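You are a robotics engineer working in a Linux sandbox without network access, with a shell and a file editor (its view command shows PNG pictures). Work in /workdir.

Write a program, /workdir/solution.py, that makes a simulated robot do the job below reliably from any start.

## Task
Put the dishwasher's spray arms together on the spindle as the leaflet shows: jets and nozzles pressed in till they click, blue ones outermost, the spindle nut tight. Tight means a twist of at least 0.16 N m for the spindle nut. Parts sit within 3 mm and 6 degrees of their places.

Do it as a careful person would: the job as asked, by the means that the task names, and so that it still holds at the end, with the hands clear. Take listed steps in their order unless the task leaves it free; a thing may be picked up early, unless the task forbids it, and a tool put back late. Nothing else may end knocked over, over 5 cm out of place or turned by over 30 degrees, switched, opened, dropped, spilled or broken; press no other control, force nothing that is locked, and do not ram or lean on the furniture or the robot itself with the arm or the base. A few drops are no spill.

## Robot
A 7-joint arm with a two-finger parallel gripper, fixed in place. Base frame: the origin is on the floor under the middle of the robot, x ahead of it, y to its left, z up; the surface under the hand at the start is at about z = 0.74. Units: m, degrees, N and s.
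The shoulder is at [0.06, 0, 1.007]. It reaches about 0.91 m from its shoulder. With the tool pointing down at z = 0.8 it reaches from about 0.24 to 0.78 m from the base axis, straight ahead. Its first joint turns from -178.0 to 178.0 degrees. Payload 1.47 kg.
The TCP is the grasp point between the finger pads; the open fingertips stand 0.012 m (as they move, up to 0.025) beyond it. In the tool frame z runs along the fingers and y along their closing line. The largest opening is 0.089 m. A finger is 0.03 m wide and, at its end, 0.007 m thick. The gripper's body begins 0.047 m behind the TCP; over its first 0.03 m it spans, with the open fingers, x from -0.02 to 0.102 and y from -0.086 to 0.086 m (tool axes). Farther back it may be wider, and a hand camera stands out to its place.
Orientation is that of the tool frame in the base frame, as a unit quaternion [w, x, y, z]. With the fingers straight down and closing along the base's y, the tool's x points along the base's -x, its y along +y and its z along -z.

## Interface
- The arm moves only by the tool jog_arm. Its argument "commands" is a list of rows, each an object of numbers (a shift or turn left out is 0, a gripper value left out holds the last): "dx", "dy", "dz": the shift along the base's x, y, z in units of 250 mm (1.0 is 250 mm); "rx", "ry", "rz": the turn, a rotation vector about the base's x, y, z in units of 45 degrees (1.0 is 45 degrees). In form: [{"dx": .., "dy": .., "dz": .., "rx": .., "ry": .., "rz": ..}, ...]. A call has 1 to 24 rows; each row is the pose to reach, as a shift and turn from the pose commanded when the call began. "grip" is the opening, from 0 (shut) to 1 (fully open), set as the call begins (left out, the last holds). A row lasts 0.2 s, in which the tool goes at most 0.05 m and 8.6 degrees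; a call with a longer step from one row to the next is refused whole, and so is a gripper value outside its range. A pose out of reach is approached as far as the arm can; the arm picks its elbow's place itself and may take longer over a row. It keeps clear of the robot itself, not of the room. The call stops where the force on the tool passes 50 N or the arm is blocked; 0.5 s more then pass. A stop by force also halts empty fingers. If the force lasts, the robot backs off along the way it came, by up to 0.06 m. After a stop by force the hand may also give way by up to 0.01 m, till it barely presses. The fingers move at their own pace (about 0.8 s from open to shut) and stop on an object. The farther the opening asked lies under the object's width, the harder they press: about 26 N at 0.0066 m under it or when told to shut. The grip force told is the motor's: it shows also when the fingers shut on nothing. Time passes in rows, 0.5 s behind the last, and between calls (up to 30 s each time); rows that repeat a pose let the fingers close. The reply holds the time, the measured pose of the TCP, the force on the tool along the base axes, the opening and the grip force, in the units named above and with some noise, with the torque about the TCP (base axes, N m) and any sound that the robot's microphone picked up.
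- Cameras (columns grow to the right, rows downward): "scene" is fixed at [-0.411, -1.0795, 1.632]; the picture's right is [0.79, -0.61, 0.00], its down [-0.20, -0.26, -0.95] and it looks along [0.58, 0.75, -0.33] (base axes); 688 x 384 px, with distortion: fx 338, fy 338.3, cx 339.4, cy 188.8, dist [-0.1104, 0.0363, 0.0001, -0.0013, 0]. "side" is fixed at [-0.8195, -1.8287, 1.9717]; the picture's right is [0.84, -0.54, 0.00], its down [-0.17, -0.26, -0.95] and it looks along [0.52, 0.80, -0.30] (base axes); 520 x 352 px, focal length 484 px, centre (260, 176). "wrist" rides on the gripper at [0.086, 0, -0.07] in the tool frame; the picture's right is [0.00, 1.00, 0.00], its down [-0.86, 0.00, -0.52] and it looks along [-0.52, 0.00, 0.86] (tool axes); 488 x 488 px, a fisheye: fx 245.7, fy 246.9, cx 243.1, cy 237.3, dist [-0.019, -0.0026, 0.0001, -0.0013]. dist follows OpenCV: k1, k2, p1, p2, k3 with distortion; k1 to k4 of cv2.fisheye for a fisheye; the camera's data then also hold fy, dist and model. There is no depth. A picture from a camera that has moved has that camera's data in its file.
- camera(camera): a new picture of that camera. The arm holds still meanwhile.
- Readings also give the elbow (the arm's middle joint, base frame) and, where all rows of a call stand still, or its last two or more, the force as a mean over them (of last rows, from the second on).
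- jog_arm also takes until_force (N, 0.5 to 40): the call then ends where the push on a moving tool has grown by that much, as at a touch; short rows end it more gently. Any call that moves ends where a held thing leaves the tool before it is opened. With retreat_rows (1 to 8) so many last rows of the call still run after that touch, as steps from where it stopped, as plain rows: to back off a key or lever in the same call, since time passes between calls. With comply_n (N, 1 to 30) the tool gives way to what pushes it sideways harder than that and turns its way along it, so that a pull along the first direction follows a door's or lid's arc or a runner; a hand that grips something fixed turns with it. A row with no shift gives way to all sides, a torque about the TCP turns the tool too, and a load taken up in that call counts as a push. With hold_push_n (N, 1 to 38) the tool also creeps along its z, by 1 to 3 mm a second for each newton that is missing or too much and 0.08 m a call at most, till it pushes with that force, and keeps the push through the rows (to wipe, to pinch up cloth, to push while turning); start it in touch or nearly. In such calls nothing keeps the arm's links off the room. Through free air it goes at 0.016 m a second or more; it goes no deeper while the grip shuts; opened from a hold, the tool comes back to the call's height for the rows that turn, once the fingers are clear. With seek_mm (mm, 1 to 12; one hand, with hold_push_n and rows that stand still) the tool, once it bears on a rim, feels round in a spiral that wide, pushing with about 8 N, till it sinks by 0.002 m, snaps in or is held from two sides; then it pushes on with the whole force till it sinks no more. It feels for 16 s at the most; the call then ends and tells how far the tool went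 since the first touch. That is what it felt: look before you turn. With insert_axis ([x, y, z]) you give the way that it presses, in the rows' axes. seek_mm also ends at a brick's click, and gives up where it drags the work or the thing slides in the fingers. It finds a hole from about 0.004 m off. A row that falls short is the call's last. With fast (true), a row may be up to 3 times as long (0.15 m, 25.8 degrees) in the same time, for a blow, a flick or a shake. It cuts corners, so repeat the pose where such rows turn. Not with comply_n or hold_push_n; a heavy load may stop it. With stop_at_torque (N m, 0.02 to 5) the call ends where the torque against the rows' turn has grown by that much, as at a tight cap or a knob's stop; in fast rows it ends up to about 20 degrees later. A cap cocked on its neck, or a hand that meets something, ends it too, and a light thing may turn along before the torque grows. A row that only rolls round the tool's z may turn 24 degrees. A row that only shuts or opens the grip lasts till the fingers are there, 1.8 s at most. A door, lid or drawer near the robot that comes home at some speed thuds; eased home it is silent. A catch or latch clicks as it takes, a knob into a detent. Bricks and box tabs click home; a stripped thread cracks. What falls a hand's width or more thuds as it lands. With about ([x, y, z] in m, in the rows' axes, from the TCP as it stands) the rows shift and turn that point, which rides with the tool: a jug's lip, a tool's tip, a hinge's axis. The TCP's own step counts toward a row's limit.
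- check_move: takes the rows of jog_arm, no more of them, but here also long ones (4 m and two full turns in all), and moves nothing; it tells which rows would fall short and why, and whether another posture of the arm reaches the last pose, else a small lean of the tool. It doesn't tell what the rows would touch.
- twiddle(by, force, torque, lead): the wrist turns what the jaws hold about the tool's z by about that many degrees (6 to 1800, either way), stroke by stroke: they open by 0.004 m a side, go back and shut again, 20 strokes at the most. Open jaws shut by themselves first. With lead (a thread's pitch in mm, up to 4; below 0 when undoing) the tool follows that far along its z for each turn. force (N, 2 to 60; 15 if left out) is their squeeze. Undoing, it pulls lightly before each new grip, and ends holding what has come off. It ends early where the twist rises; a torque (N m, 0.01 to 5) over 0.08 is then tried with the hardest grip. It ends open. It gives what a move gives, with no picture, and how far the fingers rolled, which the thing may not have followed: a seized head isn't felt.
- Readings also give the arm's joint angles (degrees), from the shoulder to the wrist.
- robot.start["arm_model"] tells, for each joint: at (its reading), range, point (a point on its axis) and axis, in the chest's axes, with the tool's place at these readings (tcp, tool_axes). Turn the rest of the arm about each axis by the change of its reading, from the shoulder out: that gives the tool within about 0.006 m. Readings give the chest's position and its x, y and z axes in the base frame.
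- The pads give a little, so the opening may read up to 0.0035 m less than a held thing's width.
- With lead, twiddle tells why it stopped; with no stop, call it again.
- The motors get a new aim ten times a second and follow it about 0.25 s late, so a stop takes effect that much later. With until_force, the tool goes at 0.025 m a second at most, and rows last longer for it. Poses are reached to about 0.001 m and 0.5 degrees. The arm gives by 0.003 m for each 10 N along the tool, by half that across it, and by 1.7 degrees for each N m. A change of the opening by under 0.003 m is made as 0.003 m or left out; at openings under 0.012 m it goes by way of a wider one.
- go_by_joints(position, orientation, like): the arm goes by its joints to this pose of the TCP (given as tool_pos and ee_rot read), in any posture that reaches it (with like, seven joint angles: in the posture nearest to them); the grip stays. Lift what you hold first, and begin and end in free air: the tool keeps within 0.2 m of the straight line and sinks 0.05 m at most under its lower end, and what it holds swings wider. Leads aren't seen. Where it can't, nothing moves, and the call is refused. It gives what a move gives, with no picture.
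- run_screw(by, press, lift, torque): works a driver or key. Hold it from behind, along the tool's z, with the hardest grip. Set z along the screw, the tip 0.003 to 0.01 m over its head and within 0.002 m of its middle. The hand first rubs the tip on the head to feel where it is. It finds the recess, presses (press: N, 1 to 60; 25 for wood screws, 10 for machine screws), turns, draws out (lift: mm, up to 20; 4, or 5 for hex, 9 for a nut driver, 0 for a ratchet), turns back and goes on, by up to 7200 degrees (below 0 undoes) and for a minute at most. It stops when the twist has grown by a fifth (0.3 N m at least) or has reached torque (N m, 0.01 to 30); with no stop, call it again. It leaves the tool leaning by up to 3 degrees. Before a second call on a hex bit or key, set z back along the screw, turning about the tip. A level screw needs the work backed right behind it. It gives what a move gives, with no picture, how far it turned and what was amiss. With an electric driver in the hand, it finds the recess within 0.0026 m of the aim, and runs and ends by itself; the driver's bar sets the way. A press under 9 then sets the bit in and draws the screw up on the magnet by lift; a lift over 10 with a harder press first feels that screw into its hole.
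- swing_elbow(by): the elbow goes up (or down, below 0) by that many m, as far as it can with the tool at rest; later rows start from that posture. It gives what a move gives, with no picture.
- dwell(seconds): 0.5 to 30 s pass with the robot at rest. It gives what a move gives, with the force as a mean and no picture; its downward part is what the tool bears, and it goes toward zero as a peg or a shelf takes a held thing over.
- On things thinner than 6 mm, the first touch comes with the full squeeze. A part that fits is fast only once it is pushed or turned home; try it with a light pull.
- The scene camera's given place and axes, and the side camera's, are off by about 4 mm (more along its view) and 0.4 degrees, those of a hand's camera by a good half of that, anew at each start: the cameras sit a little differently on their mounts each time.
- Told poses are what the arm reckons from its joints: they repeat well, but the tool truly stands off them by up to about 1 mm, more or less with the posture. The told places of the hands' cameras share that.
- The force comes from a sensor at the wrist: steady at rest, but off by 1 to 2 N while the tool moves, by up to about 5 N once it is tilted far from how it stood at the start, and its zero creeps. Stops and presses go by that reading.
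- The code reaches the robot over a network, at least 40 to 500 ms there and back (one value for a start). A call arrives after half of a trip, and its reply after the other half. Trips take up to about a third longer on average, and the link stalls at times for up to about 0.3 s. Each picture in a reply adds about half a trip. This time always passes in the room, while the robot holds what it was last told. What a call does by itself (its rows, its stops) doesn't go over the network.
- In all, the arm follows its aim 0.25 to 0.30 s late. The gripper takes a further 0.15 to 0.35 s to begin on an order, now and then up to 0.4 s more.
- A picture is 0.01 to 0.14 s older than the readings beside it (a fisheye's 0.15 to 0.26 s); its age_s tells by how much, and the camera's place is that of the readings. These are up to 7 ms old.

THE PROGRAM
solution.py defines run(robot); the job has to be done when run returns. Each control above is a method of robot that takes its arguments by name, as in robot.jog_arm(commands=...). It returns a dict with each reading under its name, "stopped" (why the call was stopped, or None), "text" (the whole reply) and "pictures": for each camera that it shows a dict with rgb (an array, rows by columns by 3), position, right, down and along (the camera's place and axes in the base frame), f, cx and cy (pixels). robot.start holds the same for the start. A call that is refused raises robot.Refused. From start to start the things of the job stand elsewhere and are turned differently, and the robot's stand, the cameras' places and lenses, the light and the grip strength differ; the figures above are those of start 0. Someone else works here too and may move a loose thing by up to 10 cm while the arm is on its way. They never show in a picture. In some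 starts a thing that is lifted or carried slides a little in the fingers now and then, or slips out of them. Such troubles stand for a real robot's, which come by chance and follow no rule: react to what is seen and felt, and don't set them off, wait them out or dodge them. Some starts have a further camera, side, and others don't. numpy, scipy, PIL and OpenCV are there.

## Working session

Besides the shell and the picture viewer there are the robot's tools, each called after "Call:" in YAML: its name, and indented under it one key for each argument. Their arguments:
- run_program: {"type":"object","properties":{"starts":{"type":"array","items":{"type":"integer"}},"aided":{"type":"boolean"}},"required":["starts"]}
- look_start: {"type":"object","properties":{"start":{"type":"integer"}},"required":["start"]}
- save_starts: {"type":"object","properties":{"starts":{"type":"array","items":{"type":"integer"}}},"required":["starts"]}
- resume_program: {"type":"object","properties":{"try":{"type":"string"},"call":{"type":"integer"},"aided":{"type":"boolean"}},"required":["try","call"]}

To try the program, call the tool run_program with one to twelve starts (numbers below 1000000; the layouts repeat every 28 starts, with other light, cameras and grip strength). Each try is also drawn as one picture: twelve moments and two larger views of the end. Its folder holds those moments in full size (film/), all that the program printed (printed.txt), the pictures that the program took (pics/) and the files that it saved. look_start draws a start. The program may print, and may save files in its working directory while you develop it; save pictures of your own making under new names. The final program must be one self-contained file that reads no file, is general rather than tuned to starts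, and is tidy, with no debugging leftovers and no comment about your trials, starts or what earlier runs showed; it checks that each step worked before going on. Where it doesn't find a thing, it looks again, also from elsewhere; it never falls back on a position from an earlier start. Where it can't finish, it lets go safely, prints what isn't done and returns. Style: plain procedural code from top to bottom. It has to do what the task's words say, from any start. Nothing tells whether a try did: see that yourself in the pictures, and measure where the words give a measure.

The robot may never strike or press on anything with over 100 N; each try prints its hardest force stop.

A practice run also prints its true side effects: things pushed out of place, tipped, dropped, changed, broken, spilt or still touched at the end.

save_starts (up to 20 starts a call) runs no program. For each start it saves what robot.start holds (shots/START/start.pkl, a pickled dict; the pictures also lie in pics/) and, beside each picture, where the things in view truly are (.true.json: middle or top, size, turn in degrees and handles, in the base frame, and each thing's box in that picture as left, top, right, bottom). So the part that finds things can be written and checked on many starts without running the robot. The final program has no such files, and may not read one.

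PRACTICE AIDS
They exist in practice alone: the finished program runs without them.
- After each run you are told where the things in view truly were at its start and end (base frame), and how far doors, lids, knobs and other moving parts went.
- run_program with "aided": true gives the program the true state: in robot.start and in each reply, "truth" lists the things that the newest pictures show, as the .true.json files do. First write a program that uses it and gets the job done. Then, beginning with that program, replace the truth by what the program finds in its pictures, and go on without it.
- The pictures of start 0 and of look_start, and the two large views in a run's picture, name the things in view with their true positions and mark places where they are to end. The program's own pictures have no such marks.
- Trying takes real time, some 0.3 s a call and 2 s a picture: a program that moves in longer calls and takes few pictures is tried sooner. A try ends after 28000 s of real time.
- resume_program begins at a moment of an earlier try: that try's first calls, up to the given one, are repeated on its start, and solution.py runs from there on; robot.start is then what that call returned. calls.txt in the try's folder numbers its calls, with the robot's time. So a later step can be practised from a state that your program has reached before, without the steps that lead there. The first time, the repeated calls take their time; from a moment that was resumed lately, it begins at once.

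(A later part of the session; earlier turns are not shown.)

```bash
cd /workdir; cat src/d_fit.py src/e_shapes.py src/f_see.py
```

```text
# ---------------------------------------------------------------- the camera

def project(view, points):
    x, y, z = np.moveaxis((points - view['eye']) @ view['axes'].T, -1, 0)
    r = np.hypot(x, y) + 1e-12
    t = np.arctan2(r, z)
    k, tt = view['dist'], t * t
    scale = t * (1 + tt * (k[0] + tt * (k[1] + tt * (k[2] + tt * k[3])))) / r
    return np.stack([view['cx'] + view['f'] * scale * x, view['cy'] + view['fy'] * scale * y], -1)


def sample(image, pixels, method=cv2.INTER_LINEAR):
    return cv2.remap(image, pixels.astype(np.float32), None, method)


def circle(centre, radius, count=24):
    """Points of a level circle, each with its tangent."""
    spokes = rot(2, np.arange(count) * 360 / count)
    return np.hstack([centre + radius * spokes[:, :, 0], spokes[:, :, 1]])


def stroke(a, b, count):
    """Points of a straight edge, each with its tangent."""
    a, b = np.array(a, float), np.array(b, float)
    along = (np.arange(count)[:, None] + 0.5) / count
    return np.hstack([a + along * (b - a), np.tile(unit(b - a), (count, 1))])


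def outline(kind, eye):
    """The edges of a part that show from eye, in the part's own frame."""
    if kind in WIRES:
        return WIRES[kind]
    profile, rims = np.array(PROFILES[kind]) * MM, np.array(RIMS.get(kind, ())) * MM
    edges = [circle(h * Z, r, 24 if r < 0.02 else 48) for r, h in profile]
    for (r0, h0), (r1, h1) in zip(profile, profile[1:]):
        graze = (r0 + (r1 - r0) * (eye[2] - h0) / max(h1 - h0, 1e-9)) / max(norm(eye[:2]), 1e-9)
        if h1 > h0 and abs(graze) < 1:
            for side in (1, -1):
                spoke = rot(2, heading(eye) + side * np.degrees(np.arccos(graze)))[:, 0]
                edges.append(stroke(r0 * spoke + h0 * Z, r1 * spoke + h1 * Z, min(int((h1 - h0) / 0.0015) + 1, 20)))

    def meets(points, distances):
        ray = points[:, None, :3] + unit(eye - points[:, :3])[:, None] * distances[:, None]
        girth = np.interp(ray[..., 2], profile[:, 1] + 1e-8 * np.arange(len(profile)), profile[:, 0], 0, 0)
        return (norm(ray[..., :2]) < girth - 1e-5).any(1)

    edges = np.vstack(edges)
    edges = np.vstack([edges[~meets(edges, -np.geomspace(1e-4, 0.003, 6))]]
                      + [circle(h * Z, r, 24 if r < 0.02 else 48) for r, h in rims if eye[2] > h + 0.02])
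    return edges[~meets(edges, np.geomspace(1e-4, 0.15, 50))]


def find_edges(view, edges, reach):
    """For each expected edge point the nearest clear edge in the picture: its place, normal and weight."""
    pixels = project(view, edges[:, :3])
    along = unit(project(view, edges[:, :3] + 1e-4 * edges[:, 3:]) - pixels)
    normal = along[:, ::-1] * [1, -1]
    steps = np.arange(-reach - 0.75, reach + 0.76, 0.25)
    grid = pixels[:, None] + steps[:, None] * normal[:, None]
    colour = sum(sample(view['rgb'], grid + s * along[:, None], cv2.INTER_CUBIC) for s in (-0.7, 0, 0.7)) / 3
    slope, steps = norm(colour[:, 4:] - colour[:, :-4]), steps[3:-3]
    before, here, after = slope[:, :-2], slope[:, 1:-1], slope[:, 2:]
    merit = here * (here >= before) * (here > after) * np.exp(-0.7 * (steps / reach) ** 2)
    best = np.arange(len(edges)), merit.argmax(1)
    offset = steps[best[1]] + np.clip((before - after) / (8 * (before - 2 * here + after) - 1e-9), -0.2, 0.2)[best]
    weight = np.clip((here[best] - 4) / 14, 0, 1) * (merit[best] > 0)
    seen = sample(view['clear'], pixels[None])[0] > 0.99
    return pixels + offset[:, None] * normal, normal, weight * seen, seen


def shifts(size, *directions):
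    return [np.r_[size * np.asarray(d, float), 0, 0, 0] for d in directions]


def turns(size, *axes):
    return [np.r_[0, 0, 0, size * np.asarray(a, float)] for a in axes]


def fit(kind, p, R, views, freedoms, reaches=(3, 2, 1.5, 1.5)):
    """Moves a part's outline onto the pictures' edges, along freedoms that are scaled to their likely size.

    Returns the pose and the share of the outline that the pictures bear out.
    """
    basis, x = np.array(freedoms), np.zeros(len(freedoms))

    def placed(amounts):
        move = amounts @ basis
        return p + move[:3], turned(move[3:]) @ R

    def misses(amounts):
        at, turn = placed(amounts)
        return np.concatenate([np.sum((project(v, at + own @ turn.T) - spot) * normal, 1) for v, own, spot, normal in found])

    for reach in reaches:
        at, turn = placed(x)
        found, weights, seen = [], [], 0
        for view in views:
            own = outline(kind, (view['eye'] - at) @ turn)
            spot, normal, weight, shown = find_edges(view, np.hstack([at + own[:, :3] @ turn.T, own[:, 3:] @ turn.T]), reach)
            found.append((view, own[:, :3], spot, normal))
            weights.append(weight)
            seen += shown.sum()
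        weights, miss = np.concatenate(weights), misses(x)
        slopes = np.stack([(misses(x + 0.01 * e) - miss) / 0.01 for e in np.eye(len(x))], 1)
        step = np.zeros(len(x))
        for spread in (0.7, 0.4, 0.25, 0.2, 0.2):
            trust = weights / (1 + ((miss + slopes @ step) / (spread * reach)) ** 2) ** 2 / 0.5 ** 2
            step = -np.linalg.solve(slopes.T * trust @ slopes + np.eye(len(x)), slopes.T * trust @ miss + x)
        x = x + step
    return *placed(x), float(weights @ (np.abs(miss + slopes @ step) < 0.7) / max(seen, 12))


# ---------------------------------------------------------------- the shapes (mm, upright, from the face that they seat on)

JET = [(3.4, -10), (4.8, -8.3), (4.8, 0), (9, 0), (9, 12), (7, 14)]
PROFILES = {
    'grey jet': JET,
    'blue jet': JET,
    'nozzle': [(2.5, -10), (3.8, -8.3), (3.8, 0), (7.5, 0), (7.5, 11), (5.5, 13)],
    'ring': [(18, 0), (18, 10)],
    'spacer': [(12, 0), (12, 24)],
    'nut': [(16, 0), (16, 18)],
    'spindle': [(45, 0), (45, 7), (20, 7), (20, 35), (6, 35), (6, 112), (4, 112), (4, 126)],
}
RIMS = {'ring': [(18, 10), (6.7, 10)], 'spacer': [(12, 24), (6.7, 24)], 'nut': [(4.5, 18)],
        'grey jet': [(7, 14), (2.2, 14)], 'blue jet': [(7, 14), (2.2, 14)], 'nozzle': [(5.5, 13), (1.8, 13)],
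        'spindle': [(45, 7), (20, 35), (4, 126)]}
PLUGS = ('grey jet', 'blue jet', 'nozzle')
ARMS = {
    'wide arm': dict(reach=180, side=18, deck=18, hub=17, top=24, bore=5.15, holes=(50, 100, 150), rings=(150,), head=(7, 14), tips=0.07),
    'narrow arm': dict(reach=155, side=12, deck=14, hub=11, top=18, bore=4.2, holes=(60, 125), rings=(), head=(5.5, 13), tips=0.097),
}
COUNTS = {'ring': 1, 'wide arm': 1, 'grey jet': 4, 'blue jet': 2, 'spacer': 1, 'narrow arm': 1, 'nozzle': 4, 'nut': 1}
RACK_HOLES = [np.array([x, y, 16]) * MM for x in range(-100, 101, 50) for y in (-25, 25)]


def in_metres(edges):
    return np.vstack(edges) * [MM, MM, MM, 1, 1, 1]


def frame(x, y, z, long, short):
    return ([stroke([-x, s * y, z], [x, s * y, z], long) for s in (1, -1)]
            + [stroke([s * x, -y, z], [s * x, y, z], short) for s in (1, -1)])


def holes_of(kind):
    return [np.array([side * x, 0, ARMS[kind]['deck']]) * MM for x in ARMS[kind]['holes'] for side in (1, -1)]


def arm_edges(kind, filled=()):
    """The edges on top of an arm, with a head in place of each hole that is filled."""
    arm = ARMS[kind]
    edges = frame(arm['reach'] - 12, arm['side'], arm['deck'], 50, 10) + [circle(arm['top'] * Z, r) for r in (arm['hub'], 6.7)]
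    for hole in holes_of(kind):
        radius, height = arm['head'] if any(norm(hole - other) < MM for other in filled) else (arm['bore'], 0)
        edges += [circle(hole / MM + height * Z, radius)] + [circle(hole / MM, 12.4)] * (round(abs(hole[0]) / MM) in arm['rings'])
    return in_metres(edges)


WIRES = {kind: arm_edges(kind) for kind in ARMS}
WIRES['rack'] = in_metres(frame(125, 45, 16, 50, 20) + [circle(hole / MM, 6.1, 12) for hole in RACK_HOLES])
WIRES['foot'] = in_metres([circle(7 * Z, 45, 90)])
WIRES['leaflet foot'] = in_metres([stroke([0, -210, 4], [0, 210, 4], 100)])
WIRES['leaflet'] = in_metres([stroke([0, -200, 0], [0, 200, 0], 40)] + [stroke([0, y, 5], [0, y, 200], 40) for y in (-210, 210)])


# ---------------------------------------------------------------- pictures

CAMERA_AT = np.array([0.0857, 0, -0.0695])
CAMERA_AXES = np.array([Y, -rot(1, -31.13)[:, 0], rot(1, -31.13)[:, 2]])


def blot(mask, view, points):
    """Blanks what the hull of the points covers in a picture."""
    hull = cv2.convexHull(np.clip(project(view, points), -2000, 2000).astype(np.float32))
    cv2.fillConvexPoly(mask, np.round(hull * 8).astype(np.int32), 0, cv2.LINE_8, 3)


def make_view(picture, p, width):
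    """A wrist picture with its corrected place, and masks of what the lens and the fingers leave free."""
    R = np.array([picture['right'], picture['down'], picture['along']]).T @ CAMERA_AXES
    view = {key: picture[key] for key in ('f', 'fy', 'cx', 'cy', 'dist')}
    view.update(rgb=picture['rgb'].astype(np.float32), p=p, R=R, eye=p + R @ WORLD['eye'], axes=WORLD['axes'] @ R.T)
    rows, columns = np.indices(view['rgb'].shape[:2])
    view['open'] = ((np.hypot(columns - view['cx'], rows - view['cy']) < 250) & (rows < 380)).astype(np.float32)
    view['clear'] = view['open'].copy()
    half, tip = width / 2 / MM, tip_of(width) / MM
    for s in (1, -1):
        for low, high in (((-16, half - 1, tip - 42), (18, half + 8, tip - 1)), ((-10, half, tip - 45), (12, half + 13, tip - 14)),
                          ((-18, half - 2, -45), (20, half + 20, tip - 37)), ((-18, 5, -50), (20, half + 45, tip - 50))):
            blot(view['clear'], view, p + corners(low, high) * [MM, s * MM, MM] @ R.T)
    for solid in solids_of(WORLD['held']) if WORLD['held'] else ():
        blot(view['clear'], view, p + hull_of(solid, 0.002) @ R.T)
    return view


def finger_edges(width):
    half, tip, edges = width / 2 / MM, tip_of(width) / MM, []
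    for s in (1, -1):
        edges += [stroke([-10, s * half, tip - 1.8], [12, s * half, tip - 1.8], 14),
                  stroke([-13.9, s * half, tip - 7], [-13.9, s * half, tip - 32], 14),
                  stroke([16.5, s * (half + 6.8), tip - 4], [16.5, s * (half + 6.8), tip - 16], 12),
                  stroke([16.5, s * (half + 3.2), tip - 2.9], [16.5, s * (half + 5.8), tip - 2.9], 6)]
    return in_metres(edges)


def calibrate(views, width):
    """Finds how the camera sits on its mount, from where the open fingers show in its pictures."""
    WIRES['fingers'] = finger_edges(width)
    seen = [dict(v, eye=np.zeros(3), axes=CAMERA_AXES, clear=v['open']) for v in views]
    p, R, support = fit('fingers', -CAMERA_AT, EYE3, seen, shifts(2 * MM, X, Y, Z) + turns(0.15, X, Y, Z), (9, 7, 5, 3, 2, 1.5, 1.5))
    if support < 0.5:
        raise Trouble('the fingers do not show clearly in the wrist camera')
    WORLD['eye'], WORLD['axes'] = -p @ R, CAMERA_AXES @ R


def level_grid(low, high, step, z):
    x, y = np.meshgrid(np.arange(low[0], high[0], step), np.arange(low[1], high[1], step), indexing='ij')
    return np.stack([x, y, np.full_like(x, z)], -1)


def worth(view, points):
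    """How much a picture tells about these points: more from near by and from straight above."""
    away = view['eye'] - points
    steep = away[..., 2] / norm(away)
    return np.clip(steep - 0.45, 0, 1) * steep * (0.3 / np.maximum(norm(away), 0.15)) ** 2


def search(kind, views, low, high, yaws, avoid=()):
    """The best match of a flat outline with the edges in all the pictures, among places from low to high."""
    wire, step = WIRES[kind], 2 * MM
    rim = int(norm(wire[:, :2]).max() / step) + 2
    grid = level_grid(np.array(low) - rim * step, np.array(high) + rim * step, step, TABLE + np.median(wire[:, 2]))
    field, total = 0, 0.02
    for view in views:
        pixels = project(view, grid)
        flat = sample(view['rgb'], pixels)
        slope = cv2.Sobel(flat, -1, 0, 1) + 1j * cv2.Sobel(flat, -1, 1, 0)
        weight = worth(view, grid) * cv2.erode(sample(view['clear'], pixels), np.ones((5, 5)))
        field = field + weight * (slope ** 2).sum(2) / ((np.abs(slope) ** 2).sum(2) + 50 ** 2)
        total = total + weight
    field = (field / total * (clearance(grid[..., None, :], 0, avoid) > 0.004)).astype(np.complex64)
    best = (-1, None, None)
    for yaw in yaws:
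        R = rot(2, yaw)
        stencil = np.zeros((2 * rim + 1, 2 * rim + 1), np.complex64)
        cells = np.round(wire[:, :3] @ R.T / step).astype(int) + rim
        np.add.at(stencil, (cells[:, 0], cells[:, 1]), -(wire[:, 3:] @ R.T @ [1, 1j, 0]) ** 2 / len(wire))
        score = sum(cv2.matchTemplate(part(field).copy(), part(stencil).copy(), cv2.TM_CCORR) for part in (np.real, np.imag))
        i, j = np.unravel_index(score.argmax(), score.shape)
        if score[i, j] > best[0]:
            best = (float(score[i, j]), np.r_[grid[i + rim, j + rim, :2], TABLE], R)
    return best


def tints(view):
    """How red, blue, brass-coloured and dark each pixel is, beside the table's own colour."""
    if 'tints' not in view:
        logs = np.log(cv2.GaussianBlur(view['rgb'], (0, 0), 0.6) + 10)
        light = logs.mean(2)
        plain = (view['clear'] > 0) & (np.ptp(logs, axis=2) < 0.3)
        plain &= light >= np.percentile(light[plain], 30)
        r, g, b = np.moveaxis(logs - np.median(logs[plain], 0), -1, 0)
        span = int(0.05 * view['f'] / (view['eye'][2] - TABLE)) | 1
        lit = np.minimum(cv2.morphologyEx(light, cv2.MORPH_CLOSE, np.ones((span, span))), np.percentile(light[plain], 70))
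        red, blue = np.clip((r - g - 0.2) / 0.3, 0, 1), np.clip((b - r - 0.33) / 0.3, 0, 1)
        brass = np.clip((g - b - 0.1) / 0.3, 0, 1) * (1 - red)
        dull = np.clip((lit - light - 0.12) / 0.2, 0, 1) * (1 - np.maximum(np.maximum(red, blue), brass))
        dull *= np.clip(np.maximum((b - r) / 0.1, (lit - light - 0.4) / 0.3), 0.3, 1)
        view['tints'] = dict(red=red, blue=blue, brass=brass, dull=dull)
    return view['tints']


TINTS = {'red': ('ring',), 'blue': ('blue jet',), 'brass': ('nozzle',), 'dull': ('grey jet', 'spacer', 'nut')}
TINT_OF = {kind: tint for tint, kinds in TINTS.items() for kind in kinds}


def ways_to_rest(kind, on_rack):
    """The turns in which a part can rest on a level top, each with the offset from its middle to its origin."""
    (_, bottom), *_, (_, top) = PROFILES[kind]
    if kind in PLUGS:
        ways = [lying(yaw) for yaw in range(0, 360, 15)] + [rot(0, 180)]
    else:
        ways = [EYE3] + [lying(yaw) for yaw in range(0, 180, 15)]
    for R in ways:
        up = (top - bottom) / 2 if abs(R[2, 2]) > 0.5 else girth(kind) / 2 / MM
        yield R, (up * Z - R[:, 2] * (top + bottom) / 2) * MM
    if on_rack and kind in PLUGS:
        yield EYE3, np.zeros(3)


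def girth(kind):
    return 2 * MM * (ARMS[kind]['side'] if kind in ARMS else max(r for r, _ in PROFILES[kind]))


def cover(mask, grid, view, points):
    """Marks what the hull of the points covers of a level grid, as the picture has it."""
    ray = points - view['eye']
    ray[:, 2] = np.minimum(ray[:, 2], -0.02)
    cells = (view['eye'] + ray * (grid[0, 0, 2] - view['eye'][2]) / ray[:, 2:] - grid[0, 0])[:, 1::-1] / (grid[1, 0, 0] - grid[0, 0, 0])
    cv2.fillConvexPoly(mask, np.round(cv2.convexHull(cells.astype(np.float32)) * 8).astype(np.int32), 1, cv2.LINE_8, 3)


def silhouette(kind, p, R, view, grid):
    mask = np.zeros(grid.shape[:2], np.uint8)
    hoops = [p + circle(h * MM * Z, r * MM, 16)[:, :3] @ R.T for r, h in PROFILES[kind]]
    for pair in zip(hoops, hoops[1:]):
        cover(mask, grid, view, np.vstack(pair))
    return mask


def top_view(view, tint, grid):
    """A tint on a level grid, and where it counts: not on the hand, nor on a big thing that has this tint too."""
    hidden, pixels = np.zeros(grid.shape[:2], np.uint8), project(view, grid)
    big = [solid for name, solid in WORLD['fixed'].items() if name != 'table' and (name != 'rack' or tint == 'brass')]
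    big += [solid for part in WORLD['parts'] if part['kind'] in ARMS or part.get('mounted') for solid in solids_of(part)]
    for solid in big:
        cover(hidden, grid, view, hull_of(solid, 0.001))
    return sample(tints(view)[tint], pixels), sample(view['clear'], pixels) * (1 - hidden)


def identify(tint, spot, views):
    """The part of this tint, and its pose, whose silhouette best fills a patch of the pictures."""
    on_rack = clearance(spot[None], 0, [WORLD['fixed']['rack']]) < 0
    floor = np.r_[spot[:2], TABLE + on_rack * RACK_HOLES[0][2]]
    grid = level_grid(spot - 0.0405, spot + 0.0405, MM, floor[2] + 0.009)
    patches = [(view, *top_view(view, tint, grid)) for view in views if worth(view, spot) > 0]
    patches = [(worth(view, spot) * counts[28:53, 28:53].mean() ** 2 + 1e-6, view, ((2 * flat - 1) * counts).astype(np.float32))
               for view, flat, counts in patches]
    patches = sorted(patches, key=lambda patch: -patch[0])[:2]
    found = []
    for kind in TINTS[tint]:
        guesses = []
        for R, offset in ways_to_rest(kind, on_rack):
            score = 0
            for share, view, patch in patches:
                inside = silhouette(kind, floor + offset, R, view, grid[9:-9, 9:-9])
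                stencil = 2 * inside.astype(np.float32) - cv2.dilate(inside, np.ones((7, 7)))
                score = score + share * cv2.matchTemplate(patch, stencil, cv2.TM_CCORR) / max(np.abs(stencil).sum(), 1)
            i, j = np.unravel_index(score.argmax(), score.shape)
            guesses.append((score[i, j] / sum(patch[0] for patch in patches), floor + offset + np.array([i - 9, j - 9, 0]) * MM, R))
        for match, p, R in sorted(guesses, key=lambda guess: -guess[0])[:4]:
            if match > 0.25:
                p, R, support = fit(kind, p, R, [patch[1] for patch in patches], resting_freedoms(kind, R))
                found.append(dict(kind=kind, p=p, R=R, support=support, merit=float(match) + support))
    return max(found, key=lambda part: part['merit'], default=None)


def resting_freedoms(kind, R):
    freedoms = shifts(3 * MM, X, Y) + shifts(0.3 * MM, Z)
    if kind in ARMS:
        return freedoms + turns(2, Z)
    return freedoms if abs(R[2, 2]) > 0.7 else freedoms + turns(10, Z) + turns(2, unit(np.cross(Z, R[:, 2])))


def middle_of(part):
    profile = PROFILES.get(part['kind'], [(0, 0)])
    return part['p'] + part['R'][:, 2] * (profile[0][1] + profile[-1][1]) / 2 * MM


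def small_parts(views, low, high):
    """The rings, sleeves, nuts, jets and nozzles that lie about between two corners, surest first."""
    grid, found, parts = level_grid(low, high, 2 * MM, TABLE + 0.009), [], []
    for tint in TINTS:
        mosaic, total = 0, 0.02
        for view in views:
            flat, counts = top_view(view, tint, grid)
            mosaic, total = mosaic + flat * counts * worth(view, grid), total + counts * worth(view, grid)
        mosaic = cv2.GaussianBlur(mosaic / total, (0, 0), 4.5 if tint in ('red', 'dull') else 2.5)
        peaks = np.argwhere((mosaic == ndimage.maximum_filter(mosaic, 9)) & (mosaic > 0.18))
        found += [identify(tint, grid[i, j], views) for i, j in peaks]
    for part in sorted(filter(None, found), key=lambda part: -part['merit']):
        if all(norm(middle_of(part) - middle_of(other)) > 0.012 for other in parts):
            parts.append(part)
    return parts
```

```bash
cd /workdir; cat src/g_move.py src/h_plan.py
```

```text
# ---------------------------------------------------------------- moving

def listen(reply):
    """Notes a click that a reply tells of."""
    WORLD['clicked'] |= any(text.startswith('heard') and 'snap' in text for text in reply.get('text', '').split('\n'))
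    return reply


def command(name, aim=None, **arguments):
    """Gives the robot one order and keeps its readings, and the pose that the next rows will count from."""
    robot = WORLD['robot']
    try:
        WORLD['now'] = reply = listen(getattr(robot, name)(**arguments))
    except robot.Refused as refusal:
        raise Refusal(f'the robot refused {name}: {refusal}') from None
    WORLD['aim'] = aim if aim and not reply['stopped'] else pose()
    return reply


def pose():
    w, x, y, z = WORLD['now']['ee_rot']
    return np.array(WORLD['now']['tool_pos']), Rotation.from_quat([x, y, z, w]).as_matrix()


def joints():
    return np.array(WORLD['now']['joint angles'])


def look():
    return make_view(listen(WORLD['robot'].camera(camera='wrist'))['pictures']['wrist'], pose()[0], WORLD['now']['width'])


def row(shift=np.zeros(3), turn=np.zeros(3)):
    return dict(zip(('dx', 'dy', 'dz', 'rx', 'ry', 'rz'), map(float, np.r_[shift / 0.25, turn / 45])))


def grip(width):
    return command('jog_arm', WORLD['aim'], commands=[row()], grip=float(np.clip(width / WIDEST, 0, 1)))['width']


def line(p, R=None, step=0.04, **options):
    """Goes straight to a pose. With until_force a touch may end it early; then the answer is True."""
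    R, corrected = WORLD['aim'][1] if R is None else R, False
    while True:
        start, facing = WORLD['aim']
        shift, turn = p - start, turn_of(R @ facing.T)
        needed = int(max(1, np.ceil(norm(shift) / step), np.ceil(norm(turn) / 8)))
        count = min(needed, 23)
        rows = [row(shift * i / needed, turn * i / needed) for i in [*range(1, count + 1), count]]
        aim = start + shift * count / needed, turned(turn * count / needed) @ facing
        stopped = command('jog_arm', aim, commands=rows, **options)['stopped']
        if stopped and 'until_force' in options and 'force' in stopped:
            return True
        error = norm(pose()[0] - aim[0])
        if stopped or error > (0.005 if corrected else 0.015) + 0.0015 * options.get('until_force', 0):
            raise Trouble(stopped or 'the arm fell short of its aim')
        if error > 0.0018 and not corrected and not options:
            WORLD['aim'], corrected = pose(), True
        elif count == needed:
            return False


def slide(by, push):
    """Shifts the tool sideways while it bears down. Friction makes it lag, so it is led on by what it has really gone."""
    (start, R), lead = pose(), WORLD['aim'][0] - pose()[0]
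    for _ in range(4):
        rest = (start + by - pose()[0]) * [1, 1, 0]
        if norm(rest) < 0.5 * MM or pose()[0][2] < start[2] - 0.003:
            break
        count, lead = int(norm(rest) / 0.0007) + 1, lead + rest
        rows = [row(rest * min(i / count, 1)) for i in range(1, count + 3)]
        if command('jog_arm', commands=rows, hold_push_n=push, insert_axis=[0, 0, -1])['stopped']:
            return
    command('jog_arm', commands=[row((pose()[0] - start - lead) * [1, 1, 0])] * 2)


def seek(push, width):
    """Bears down and feels round in a spiral till the held part sinks."""
    command('jog_arm', commands=[row()] * 2, hold_push_n=push, seek_mm=width, insert_axis=[0, 0, -1])


def by_joints(q):
    """Turns all joints evenly toward a posture, for as long as the tool stays near a straight line; True once it is there."""
    for share in (1, 0.5, 0.25, 0.1):
        leg = joints() + share * (q - joints())
        path, (p, R, _) = forward(np.linspace(joints(), leg, 21))[0], forward(leg)
        if norm(path - np.linspace(path[0], p, 21)).max() < 0.12 and path[:, 2].min() > min(path[0, 2], p[2]) - 0.03:
            x, y, z, w = map(float, Rotation.from_matrix(R).as_quat())
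            try:
                stopped = command('go_by_joints', (p, R), position=p.tolist(), orientation=[w, x, y, z], like=leg.tolist())['stopped']
            except Refusal:
                continue
            if stopped or norm(pose()[0] - p) > 0.01:
                raise Trouble(stopped or 'the arm fell short of its aim')
            return share == 1
    line(p, R)
    return False


def route(p, R, q):
    """A way from here to a posture that keeps the arm, the hand and its load clear of everything, rising as far as it takes.

    Returns the place to rise to in a straight line, if any, and the postures to pass by the joints.
    """
    among, (start, turn), held, now = solids(), pose(), WORLD['held'], joints()
    hand = hand_balls(WORLD['now']['width'])
    balls = np.vstack([hand, part_balls(held)]) if held else hand

    def way_out(at, facing, near, height):
        if height < at[2] + 0.003:
            return near
        for inward in (0, 0.4, 1, 2):
            end = at + (height - at[2]) * (Z - inward * unit(at * [1, 1, 0]))
            posture = best_posture(end, facing, among, near, 1 / 10)[0]
            gaps = hand_gap(np.linspace(at, end, 15), facing, hand, among)
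            if posture is not None and norm(posture - near) < 75 and posture[3] > min(near[3], 40) and gaps.min() > min(gaps[0], 0.004) - MM:
                return posture
        return None

    def sweep_gap(a, b):
        path = np.linspace(a, b, int(np.abs(b - a).max() / 2) + 3)
        return min(hand_gap(*forward(path)[:2], balls, among).min(), arm_gap(path, among).min())

    heights = (0, 0.86, 0.9, 0.94, 1.0, 1.06)
    outs, ins = [way_out(start, turn, now, z) for z in heights], [way_out(p, R, q, z) for z in heights]
    middle, tucked = (np.array([heading(start + p), lean, 0, 105 - lean, 0, 70, (now[6] + q[6]) / 2]) for lean in (15, -15))
    ends = sorted({(id(a), id(b)): (i + j, a, b) for i, a in enumerate(outs) for j, b in enumerate(ins)
                   if a is not None and b is not None}.values(), key=lambda end: end[0])
    for margin, via in ((0.028, []), (0.028, [middle]), (0.028, [tucked]), (0.015, []), (0.015, [tucked])):
        for _, first, last in ends:
            stops = [first, *via, last]
            if all(sweep_gap(a, b) > margin for a, b in zip(stops, stops[1:])):
                return None if first is now else forward(first)[0], stops[1:]
    gaps = hand_gap(start + np.linspace(0, 0.04, 5)[:, None] * Z, turn, hand, among)
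    if start[2] < heights[-2] and gaps.min() > min(gaps[0], 0.004) - MM:
        return start + 0.04 * Z, []
    raise Trouble('there is no clear way')


def travel(p, R, q=None):
    """Goes to a pose in free air. The way is checked anew after each leg, as the arm has a say in its posture."""
    q = best_posture(p, R, solids(), joints())[0] if q is None else q
    if q is None:
        raise Trouble('a pose is out of reach')
    for _ in range(14):
        rise, stops = route(p, R, q)
        if rise is not None:
            line(rise)
        elif by_joints(stops[0]) and len(stops) == 1:
            if stops[0] is not q:
                line(p, R)
            return
    raise Trouble('the arm does not get there')

# ---------------------------------------------------------------- choosing grasps

HOVER = 0.06
STRAIN = 9.0


def is_upright(part):
    return part['R'][2, 2] > 0.7


def is_lying(part):
    return abs(part['R'][2, 2]) < 0.7


def hull_of_part(part):
    return np.vstack([hull_of(solid) for solid in solids_of(part)])


def floor_under(part):
    """The height of the top that a part rests on."""
    lowest = part['p'][2] if is_upright(part) else hull_of_part(part)[:, 2].min()
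    return lowest if lowest > TABLE + 0.005 else TABLE


def holds(part, skew):
    """Where the pads can meet a part: that point, the width there and the tool's heading."""
    kind, p, R = part['kind'], part['p'], part['R']
    if kind in ARMS:
        return [(p + R @ [x * MM, 0, ARMS[kind]['deck'] * 0.7 * MM], girth(kind), heading(R[:, 0]) + turn)
                for x in (0, 12, -12, 26, -26) for turn in (0, 180)]
    bottom, top = PROFILES[kind][0][1] * MM, PROFILES[kind][-1][1] * MM
    if not is_lying(part):
        return [(p + R[:, 2] * top * (0.7 if is_upright(part) else 0.35), girth(kind), yaw) for yaw in range(0, 360, 15)]
    yaw, middle = heading(R[:, 2]), middle_of(part)
    if skew:
        spans = [(turn, (hull_of_part(part) - middle) @ rot(2, turn)[:, 1]) for turn in range(0, 360, 15)]
        return [(middle + rot(2, turn)[:, 1] * (span.max() + span.min()) / 2, round(np.ptp(span), 3), turn) for turn, span in spans]
    return ([(p + R[:, 2] * (0.0066 if kind in PLUGS else top / 2), girth(kind), yaw + turn) for turn in (0, 180)]
            + [(middle, top - bottom, yaw + turn) for turn in (90, 270)])


def fingertips(width):
    return corners((-0.0155, -width / 2 - 0.007, tip_of(width)), (0.0155, width / 2 + 0.007, tip_of(width)))


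def grasps(part, among, skew):
    """Grasps that keep the fingers off everything else, each with its cost; the arm's reach is not yet weighed."""
    found, floor = [], floor_under(part)
    rolls = (0, 6, -6, 12, -12) if (part['kind'] in ARMS or is_lying(part)) and not skew else (0,)
    for spot, width, yaw in holds(part, skew):
        for pitch, roll, inset in itertools.product((-10, -5, 0, 12, 25, 38, 50) + (66,) * skew, rolls, (5, 10, 15, 25)):
            R = tool(yaw, pitch, roll)
            p = spot - R @ [(inset - 15) * MM, 0, tip_of(width)]
            lowest = (p + fingertips(width + 0.004) @ R.T)[:, 2].min()
            depth = (lowest - floor - 0.001) / -R[2, 2]
            if depth > 0.0025:
                cost = (roll / 6) ** 2 + max(0.0055 - depth, 0) / 0.001 + (pitch / 60) ** 2 + abs(inset - 15) / 20
                if part['kind'] in ARMS:
                    cost += (norm((spot - part['p'])[:2]) / 0.02) ** 2
                found.append(dict(p=p + R[:, 2] * min(depth, 0.022), R=R, width=width, cost=cost, skew=skew))
    others, kept = [s for s in among if s is not WORLD['fixed']['table']], []
    for width in {g['width'] for g in found}:
        group = [g for g in found if g['width'] == width]
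        p, R = np.array([g['p'] for g in group]), np.array([g['R'] for g in group])
        off_table = hand_gap(p, R, hand_balls(width)[-14:], [WORLD['fixed']['table']]) > 0.004
        for play in (0.014, 0.007):
            gap = np.min([hand_gap(p + z * Z, R, hand_balls(width + play), others) for z in (0, 0.01, 0.025, 0.04, HOVER)], 0)
            kept += [dict(g, open=width + play, cost=g['cost'] + (play < 0.01) + (max(0.006 - room, 0) / 0.003) ** 2)
                     for g, room, fine in zip(group, gap, off_table) if fine and room > (0.003 if play > 0.01 else 0.0008)]
    return sorted(kept, key=lambda g: g['cost'])


def strain_at(p, R, among, rise, near=None, limit=STRAIN):
    """The posture for hovering over a pose, and the strain of coming down from there."""
    q, high = best_posture(p + rise * Z, R, among, near)
    if high > limit:
        return None, np.inf
    low, strain = best_posture(p, R, among, q, 1 / 10)
    return (q, max(high, strain)) if strain <= limit and norm(low - q) < 60 else (None, np.inf)


def swing(a, b):
    """The least turn that takes direction a to b."""
    return turned(unit(np.cross(a, b)) * angle_between(a, b))


def gripped(part, p, R):
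    """A part's pose in the frame of a tool that shuts on it at p, R: the pads centre it and turn it square."""
    held = dict(part, p=(part['p'] - p) @ R, R=R.T @ part['R'], down=-Z @ R)
    middle, side, axis = middle_of(held), held['R'][:, 1], held['R'][:, 2]
    if part['kind'] in ARMS:
        turn = swing(side, Y * np.sign(side[1]))
    else:
        turn = swing(axis, axis * [1, 0, 1] if abs(axis[1]) < 0.8 else Y * np.sign(axis[1]))
    return dict(held, p=middle * [1, 0, 1] + turn @ (held['p'] - middle), R=turn @ held['R'])


def hand_for(held, p, R):
    """The tool's pose that brings a held part to p, R."""
    turn = R @ held['R'].T
    return p - turn @ held['p'], turn


def can_seat(held):
    """Whether a grasp leaves the part's seating face free and lets the camera look down on it."""
    axis, tips = held['R'][:, 2], fingertips(girth(held['kind']))
    if held['kind'] == 'nut':
        return axis[2] < -0.998 and abs(held['p'][0]) < 0.002
    level = abs(axis[1]) < 0.25 and axis[0] > -0.1 and axis[2] < 0.1
    return level and ((tips * [1, 0, 1] - held['p']) @ axis).min() > 0.0004


def deliveries(held, seat, among, least=0.0015, limit=STRAIN):
    """The turns about a seat's axis in which the hand can bring a held part down on it, each with its cost and posture."""
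    balls, found = hand_balls(girth(held['kind']) + 0.008), []
    balls[:, 3] -= 0.003 * (balls[:, 3] < 0.004)
    outward = heading(seat['R'].T @ seat['p']) - heading(held['R'].T @ (X + Z))
    for spin in (0, 180) if held['kind'] in ARMS else outward + np.arange(-90, 91, 15):
        R = seat['R'] @ rot(2, spin)
        p, turn = hand_for(held, seat['p'], R)
        gap = hand_gap(p + np.linspace(0, seat['rise'], 8)[:, None] * Z, turn, balls, among).min()
        pressed = hand_gap(*hand_for(held, seat['p'] - seat['sag'] * Z, seat['tilt'] @ R), balls, seat['beside'])
        if min(gap, pressed) > least:
            q, strain = strain_at(p, turn, among, seat['rise'], limit=limit)
            if q is not None:
                found.append((strain + (max(0.012 - pressed, 0) / 0.006) ** 2 + (max(0.004 - gap, 0) / 0.003) ** 2, R, q))
    return found


def plan(part, among, weigh=lambda held: 0, skew=False, limit=STRAIN):
    """The cheapest grasp, with the cost of what follows it given by weigh; None if there is none."""
    best, tried, body = None, 0, part_balls(part)
    if hand_gap(np.arange(0.03, 0.15, 0.01)[:, None] * Z, EYE3, body, among).min() < -0.003:
        return None
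    for grasp in grasps(part, among, skew):
        if tried > 60 or (best and grasp['cost'] > best['total'] - 2):
            break
        if any(norm(grasp['p'] - p) < 0.008 and norm(turn_of(grasp['R'] @ R.T)) < 20 for p, R in WORLD['failed']):
            continue
        after = weigh(gripped(part, grasp['p'], grasp['R']))
        if np.isfinite(after) and not (best and grasp['cost'] + after > best['total']):
            q, strain = strain_at(grasp['p'], grasp['R'], among, HOVER, joints(), limit)
            tried += bool(best)
            if q is not None and not (best and grasp['cost'] + after + strain >= best['total']):
                best = dict(grasp, q=q, total=grasp['cost'] + after + strain)
    return best


def plan_direct(part, seat, among):
    """A grasp in which the part can go straight to its seat."""
    strains = {}

    def weigh(held):
        if not can_seat(held):
            return np.inf
        key = tuple(np.round(np.r_[held['p'] * 300, held['R'][:, 2] * 20]))
        if key not in strains:
            strains[key] = min((way[0] for way in deliveries(held, seat, among)), default=np.inf)
        return strains[key]

    return plan(part, among, weigh)
```

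```bash
cd /workdir; cat src/i_survey.py; cat dev.py build.py
```

```text
# ---------------------------------------------------------------- looking around

def camera_over(x, y, z, pitch, yaw=0.0):
    R = tool(yaw, pitch)
    return np.array([x, y, z]) - R @ CAMERA_AT, R


def close_views(views, p, most=4):
    ranked = sorted(views, key=lambda view: -worth(view, p))
    return ranked[:1] + [view for view in ranked[1:most] if worth(view, p) > 0.1]


def locate(kind, views, low, high, yaws, avoid, model=None):
    """Finds a big thing by its outline and measures it."""
    score, p, R = search(kind, views, low, high, yaws, avoid)
    note('locate', kind, score)
    if score < 0.45:
        raise Trouble(f'the {model or kind} is not to be seen')
    freedoms = shifts(3 * MM, X, Y) + shifts(0.3 * MM, Z) + turns(2, Z) * (len(yaws) > 1)
    p, R, _ = fit(model or kind, p, R, close_views(views, p), freedoms)
    return dict(kind=model or kind, p=p, R=R)


def map_fixtures(views):
    fixed = WORLD['fixed']
    rack = locate('rack', views, (0.45, -0.4), (0.85, 0.6), range(-8, 9, 2), ())
    fixed['rack'] = block(rack['p'] + 0.008 * Z, (0.125, 0.045, 0.008), rack['R'])
    spindle = locate('foot', views, (0.45, rack['p'][1] - 0.5), (0.85, rack['p'][1]), [0], [fixed['rack']], 'spindle')
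    fixed.update({f'spindle {i}': solid for i, solid in enumerate(solids_of(spindle))})
    WORLD['spindle'] = p = np.r_[spindle['p'][:2], TABLE]
    WORLD['area'] = np.array([0.28, p[1] - 0.47]), np.array([0.98, p[1] + 0.47])


def map_arms(views, kinds):
    for kind in kinds:
        avoid = [solid for name, solid in WORLD['fixed'].items() if name != 'table']
        avoid += [solid for part in WORLD['parts'] if part['kind'] in ARMS for solid in solids_of(part)]
        WORLD['parts'].append(locate(kind, views, *WORLD['area'], np.arange(0, 180, 1.5), avoid))


def map_surroundings(views):
    """Enters the leaflet, which leans back behind the spindle, and the work places to either side."""
    x, y, _ = WORLD['spindle']
    avoid = [solid for solid in solids() if solid is not WORLD['fixed']['table']]
    _, p, R = search('leaflet foot', views, (x + 0.1, y - 0.3), (1.0, y + 0.2), range(-10, 11), avoid)
    lean, near = rot(1, 29.5), close_views(views, p + 0.2 * Y, 2) + close_views(views, p - 0.2 * Y, 2)
    p, R, support = fit('leaflet', p + 0.004 * Z, R @ lean, near, shifts(3 * MM, X, Y) + turns(1, Z), (6, 4, 3, 2, 1.5))
    note('leaflet', support, p)
    WORLD['fixed']['leaflet'] = block(p + R @ [0.003, 0, 0.145], (0.008, 0.212 if support > 0.8 else 0.225, 0.16), R)
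    WORLD['fixed']['leaflet stand'] = block(p + R @ [0.05, 0, 0.145], (0.05, 0.195, 0.16), R)
    for side, name in ((1, 'left'), (-1, 'right')):
        WORLD['fixed'][f'things {name}'] = block((x + 0.05, y + side * 0.77, TABLE), (0.19, 0.3, 0.05))
        WORLD['fixed'][f'leaflet {name}'] = block((x + 0.14, y + side * 0.79, TABLE) + lean @ [0.05, 0, 0.15], (0.05, 0.3, 0.16), lean)


def scan(again):
    """Pictures of the whole work place from two rows of places above it; from other places when it is looked at again."""
    x, y, _ = WORLD['spindle']
    rows = (((0.03, 1.03, 15), (-0.17, 1.03, 18)), ((0.08, 1.0, 15), (-0.22, 0.99, 25)))[again % 2]
    asides = ((-0.3, -0.08, 0.14, 0.34), (-0.36, -0.19, 0.03, 0.22, 0.4))[again % 2]
    grip(WIDEST)
    views = []
    for (ahead, z, pitch), order in zip(rows, (1, -1)):
        for aside in asides[::order]:
            across = np.clip(y + aside, -0.42, 0.45)
            p, R = camera_over(min(x + ahead, np.sqrt(0.85 ** 2 - across ** 2)), across, z, pitch)
            (line if views else travel)(p, R)
            views.append(look())
    return views


def first_look():
    """Calibrates the camera from high above the table, and finds the spindle and the rack."""
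    WORLD['fixed']['unseen'] = block((0.75, 0, TABLE), (0.5, 1.5, 0.15))
    grip(WIDEST)
    pictures = []
    for x, y in ((0.6, -0.15), (0.6, 0.2), (0.62, 0.4), (0.68, 0), (0.6, -0.35)):
        (line if pictures else travel)(*camera_over(x, y, 1.12, 15))
        pictures.append((WORLD['robot'].camera(camera='wrist')['pictures']['wrist'], pose()[0], WORLD['now']['width']))
        if len(pictures) > 1:
            try:
                calibrate([make_view(*picture) for picture in pictures], WORLD['now']['width'])
                map_fixtures([make_view(*picture) for picture in pictures])
            except Trouble:
                continue
            del WORLD['fixed']['unseen']
            return
    raise Trouble('the spindle is not to be seen')


def survey(views):
    """Finds all the parts that are not yet in place."""
    WORLD['parts'] = mounted = [part for part in WORLD['parts'] if part.get('mounted')]
    if not mounted:
        map_fixtures(views)
    map_arms(views, [kind for kind in ARMS if not mounted_part(kind)])
    if 'leaflet' not in WORLD['fixed']:
        map_surroundings(views)
    for part in small_parts(views, *WORLD['area']):
        if part['merit'] > 1.0 and len(loose_parts(part['kind'])) < WORLD['todo'].count(part['kind']):
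            WORLD['parts'].append(part)


def arm_pose(arm, views, tilts):
    """Measures how a mounted arm has turned on the spindle, and how it tilts: about as one of the given tilts."""
    seat, facing, seen = seat_on_spindle(arm['kind'])['p'], heading(arm['R'][:, 0]), []
    WIRES['mounted arm'] = arm_edges(arm['kind'], arm['filled'])
    above = [solid for part in WORLD['parts'] if part.get('mounted') and STACK[part['kind']] > STACK[arm['kind']] for solid in solids_of(part)]
    for view in close_views(views, seat, 2):
        seen.append(dict(view, clear=view['clear'].copy()))
        for solid in above:
            blot(seen[-1]['clear'], view, hull_of(solid, 0.001))
    for turns_tried in (range(-4, 5, 2), range(-90, 90, 2)):
        tries = []
        for turn, tilt in itertools.product(turns_tried, tilts):
            R, lifted = rot(2, facing + turn) @ rot(1, tilt), seat + abs(np.radians(tilt)) * ARMS[arm['kind']]['hub'] * MM * Z
            freedoms = shifts(0.7 * MM, X, Y) + shifts(0.3 * MM, Z) + turns(3, Z) + turns(1, R[:, 1]) + turns(1.5 if tilt else 0.5, R[:, 0])
            tries.append(fit('mounted arm', lifted, R, seen, freedoms, (5, 3, 2, 1.5, 1.5)))
        p, R, support = max(tries, key=lambda t: t[2] - 0.3 * abs(t[1][2, 0]))
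        note('arm', arm['kind'], support, (p - seat) / MM, heading(R[:, 0]), R[2, :2] * 57.3)
        if support > 0.55:
            break
    if support < 0.4:
        raise Trouble(f"the {arm['kind']} is not to be seen on the spindle")
    return p, R


def measure_arm(arm, views):
    """Brings a mounted arm up to date. It lies level, unless what is in its holes weighs one end down."""
    weight = np.sign(round(sum(hole[0] for hole in arm['filled'] + arm['standing']), 3))
    p, R = arm_pose(arm, views, (0, 4 * weight) if weight else (0,))
    arm.update(p=np.r_[p[:2], arm['p'][2]], R=rot(2, heading(R[:, 0])), slope=R[2, 0])


def mounted_arms():
    return [arm for arm in map(mounted_part, ARMS) if arm]


def doubt_arms():
    """Has the hand keep clear of all that the mounted arms may have swept, till they are measured again."""
    if mounted_arms():
        WORLD['fixed']['swept'] = drum(WORLD['spindle'], EYE3, 0.185, 0.03, 0.125)


def look_at_arms():
    """Measures the mounted arms from above."""
    x, y, _ = WORLD['spindle']
    doubt_arms()
    travel(*camera_over(x - 0.03, y, 1.06, 15))
    grip(WIDEST)
    views = [look()]
    for arm in mounted_arms()[::-1]:
        measure_arm(arm, views)
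    WORLD['fixed'].pop('swept', None)
    return views


def mounted_part(kind):
    return next((part for part in WORLD['parts'] if part['kind'] == kind and part.get('mounted')), None)


def forget(part):
    WORLD['parts'] = [other for other in WORLD['parts'] if other is not part]


def refresh(view, centre, reach):
    """Brings the small loose parts around a place up to date with a new picture."""
    fresh = [part for part in small_parts([view], centre - reach - 0.02, centre + reach + 0.02) if part['merit'] > 1.1]
    for part in list(WORLD['parts']):
        if part['kind'] in ARMS or part.get('mounted'):
            continue
        spot = middle_of(part)
        same = next((new for new in fresh if new['kind'] == part['kind'] and norm(middle_of(new) - spot) < 0.012), None)
        flat, counts = top_view(view, TINT_OF[part['kind']], level_grid(spot - 0.012, spot + 0.012, MM, spot[2]))
        if same:
            fresh = [new for new in fresh if new is not same]
            if same['merit'] > part['merit'] - 0.15 or norm(spot - centre) < 0.012:
                part.update(same)
        elif norm((spot - centre)[:2]) < reach and counts.mean() > 0.6 and (flat * counts).mean() < 0.15:
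            forget(part)
    WORLD['parts'] += [new for new in fresh if new['merit'] > 1.35 and clearance(middle_of(new)[None], 0, solids()) > 0]

import pickle, builtins, time
np.set_printoptions(precision=2,suppress=True,linewidth=200)
_log=open('log.txt','w'); _n=[0,0]
def note(*a):
    _log.write('    '+' '.join('%.2f'%x if isinstance(x,float) else str(x) for x in a)+'\n'); _log.flush()
def print(*a,**k):
    builtins.print(*a,**k); note('PRINT',*a)
_STD=('time_s','tool_pos','ee_rot','wrist_f','moment','width','grip_f','joint','elbow','chest','stopped','mean force')
_NAMES={'ring':'bearing ring','spacer':'spacer sleeve','nut':'spindle nut','grey jet':'grey wash jet','blue jet':'blue drive jet','nozzle':'brass rinse nozzle','wide arm':'wide wash arm','narrow arm':'narrow rinse arm'}
class Spy:
    def __init__(s,robot): s.r=robot; s.Refused=robot.Refused; s.start=robot.start; s.truth=robot.start.get('truth',[])
    def __getattr__(s,name):
        def f(**kw):
            import sys
            fr=sys._getframe(1); who=[]; aim=fr.f_locals.get('aim')
            while fr and len(who)<3:
                if fr.f_code.co_name not in('command','<listcomp>','do_step'): who.append(fr.f_code.co_name)
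                fr=fr.f_back
            try: r=getattr(s.r,name)(**kw)
            except s.Refused as e: note('REFUSED',name,e,kw.get('like'),joints()); raise
            _n[0]+=1
            if name=='camera':
                s.truth=r.get('truth',[]); W={k:v for k,v in WORLD.items() if k!='robot'}
                pickle.dump(dict(r,pose=WORLD['now'],world=W),open(f'p{_n[0]}.pkl','wb')); _log.write(f'{_n[0]} PIC {"<".join(who)} cpu {time.process_time():.0f}\n')
            else:
                extra=[l[:400] for l in r['text'].split('\n') if l and not l.startswith(_STD)]
                opt={k:v for k,v in kw.items() if k not in('commands','position','orientation','like','grip')}
                err='' if aim is None else np.round((r['tool_pos']-aim[0])/MM,1)
                _log.write(f"{_n[0]} {r['time_s']:.0f}s {'<'.join(who)} {opt or ''} {np.round(np.array(r['tool_pos'])/MM,1)} e{err} F{r['wrist_force']} w{r['width']*1e3:.1f} {(r['stopped'] or '').replace('the force on the tool changed by as much as was asked','touch')[:200]} {extra or ''}"+(f" q{np.round(r['joint angles'])}" if name=='go_by_joints' else '')+'\n')
            _log.flush(); return r
        return f
def show(*names):
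    for t in WORLD['robot'].truth:
        if any(n in t['name'] for n in names) and t['centre'][2]>0.77 and 'leaf' not in t['name']: note('T',t['name'],t['centre'],t['yaw'],t['tilt'],t['foot_top_z'])
def check_held():
    h=WORLD['held']; p,R=held_pose(); c=middle_of(dict(h,p=p,R=R))+(R[:,2]*ARMS[h['kind']]['top']/2*MM if h['kind'] in ARMS else 0)
    T=[t for t in WORLD['robot'].truth if t['name']==_NAMES[h['kind']]]
    if not T: return 'no truth'
    t=min(T,key=lambda t:norm(c-t['centre'])); return f"true-est (tool) {np.round((t['centre']-c)@pose()[1]/MM,1)} tilt true {t['tilt']} est {angle_between(R[:,2],Z):.1f}"
def overview():
    return '\n    '.join(f"{p['kind']} {np.round((middle_of(p)-WORLD['spindle'])/MM)} Rz {p['R'][2,2]:.2f} m {p.get('merit',0):.2f}" for p in loose_parts())
_run=run
def run(robot):
    import os
    note('cwd',os.getcwd()); _run(Spy(robot))
def resume(robot,run,n):
    WORLD.update(pickle.load(open(f'/workdir/runs/{run}/p{n}.pkl','rb'))['world']); WORLD.update(robot=Spy(robot),now=robot.start); WORLD['aim']=pose()

def _start():
    import os
    return int(os.getcwd().split('start')[1])
def PUSH(): return 4 if _start() in (13,16,19,22) and WORLD['todo'][0]=='nozzle' else 19
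def FACE(): return (1,-1)[len(WORLD['todo'])//2%2]
import glob,sys
src=''.join(open(f).read() for f in sorted(glob.glob('/workdir/src/[a-z]_*.py'))).rstrip()+'\n'
if __name__=='__main__':
    open('/workdir/solution.py','w').write(src+''.join('\n'+open(f).read() for f in sys.argv[1:]))
```

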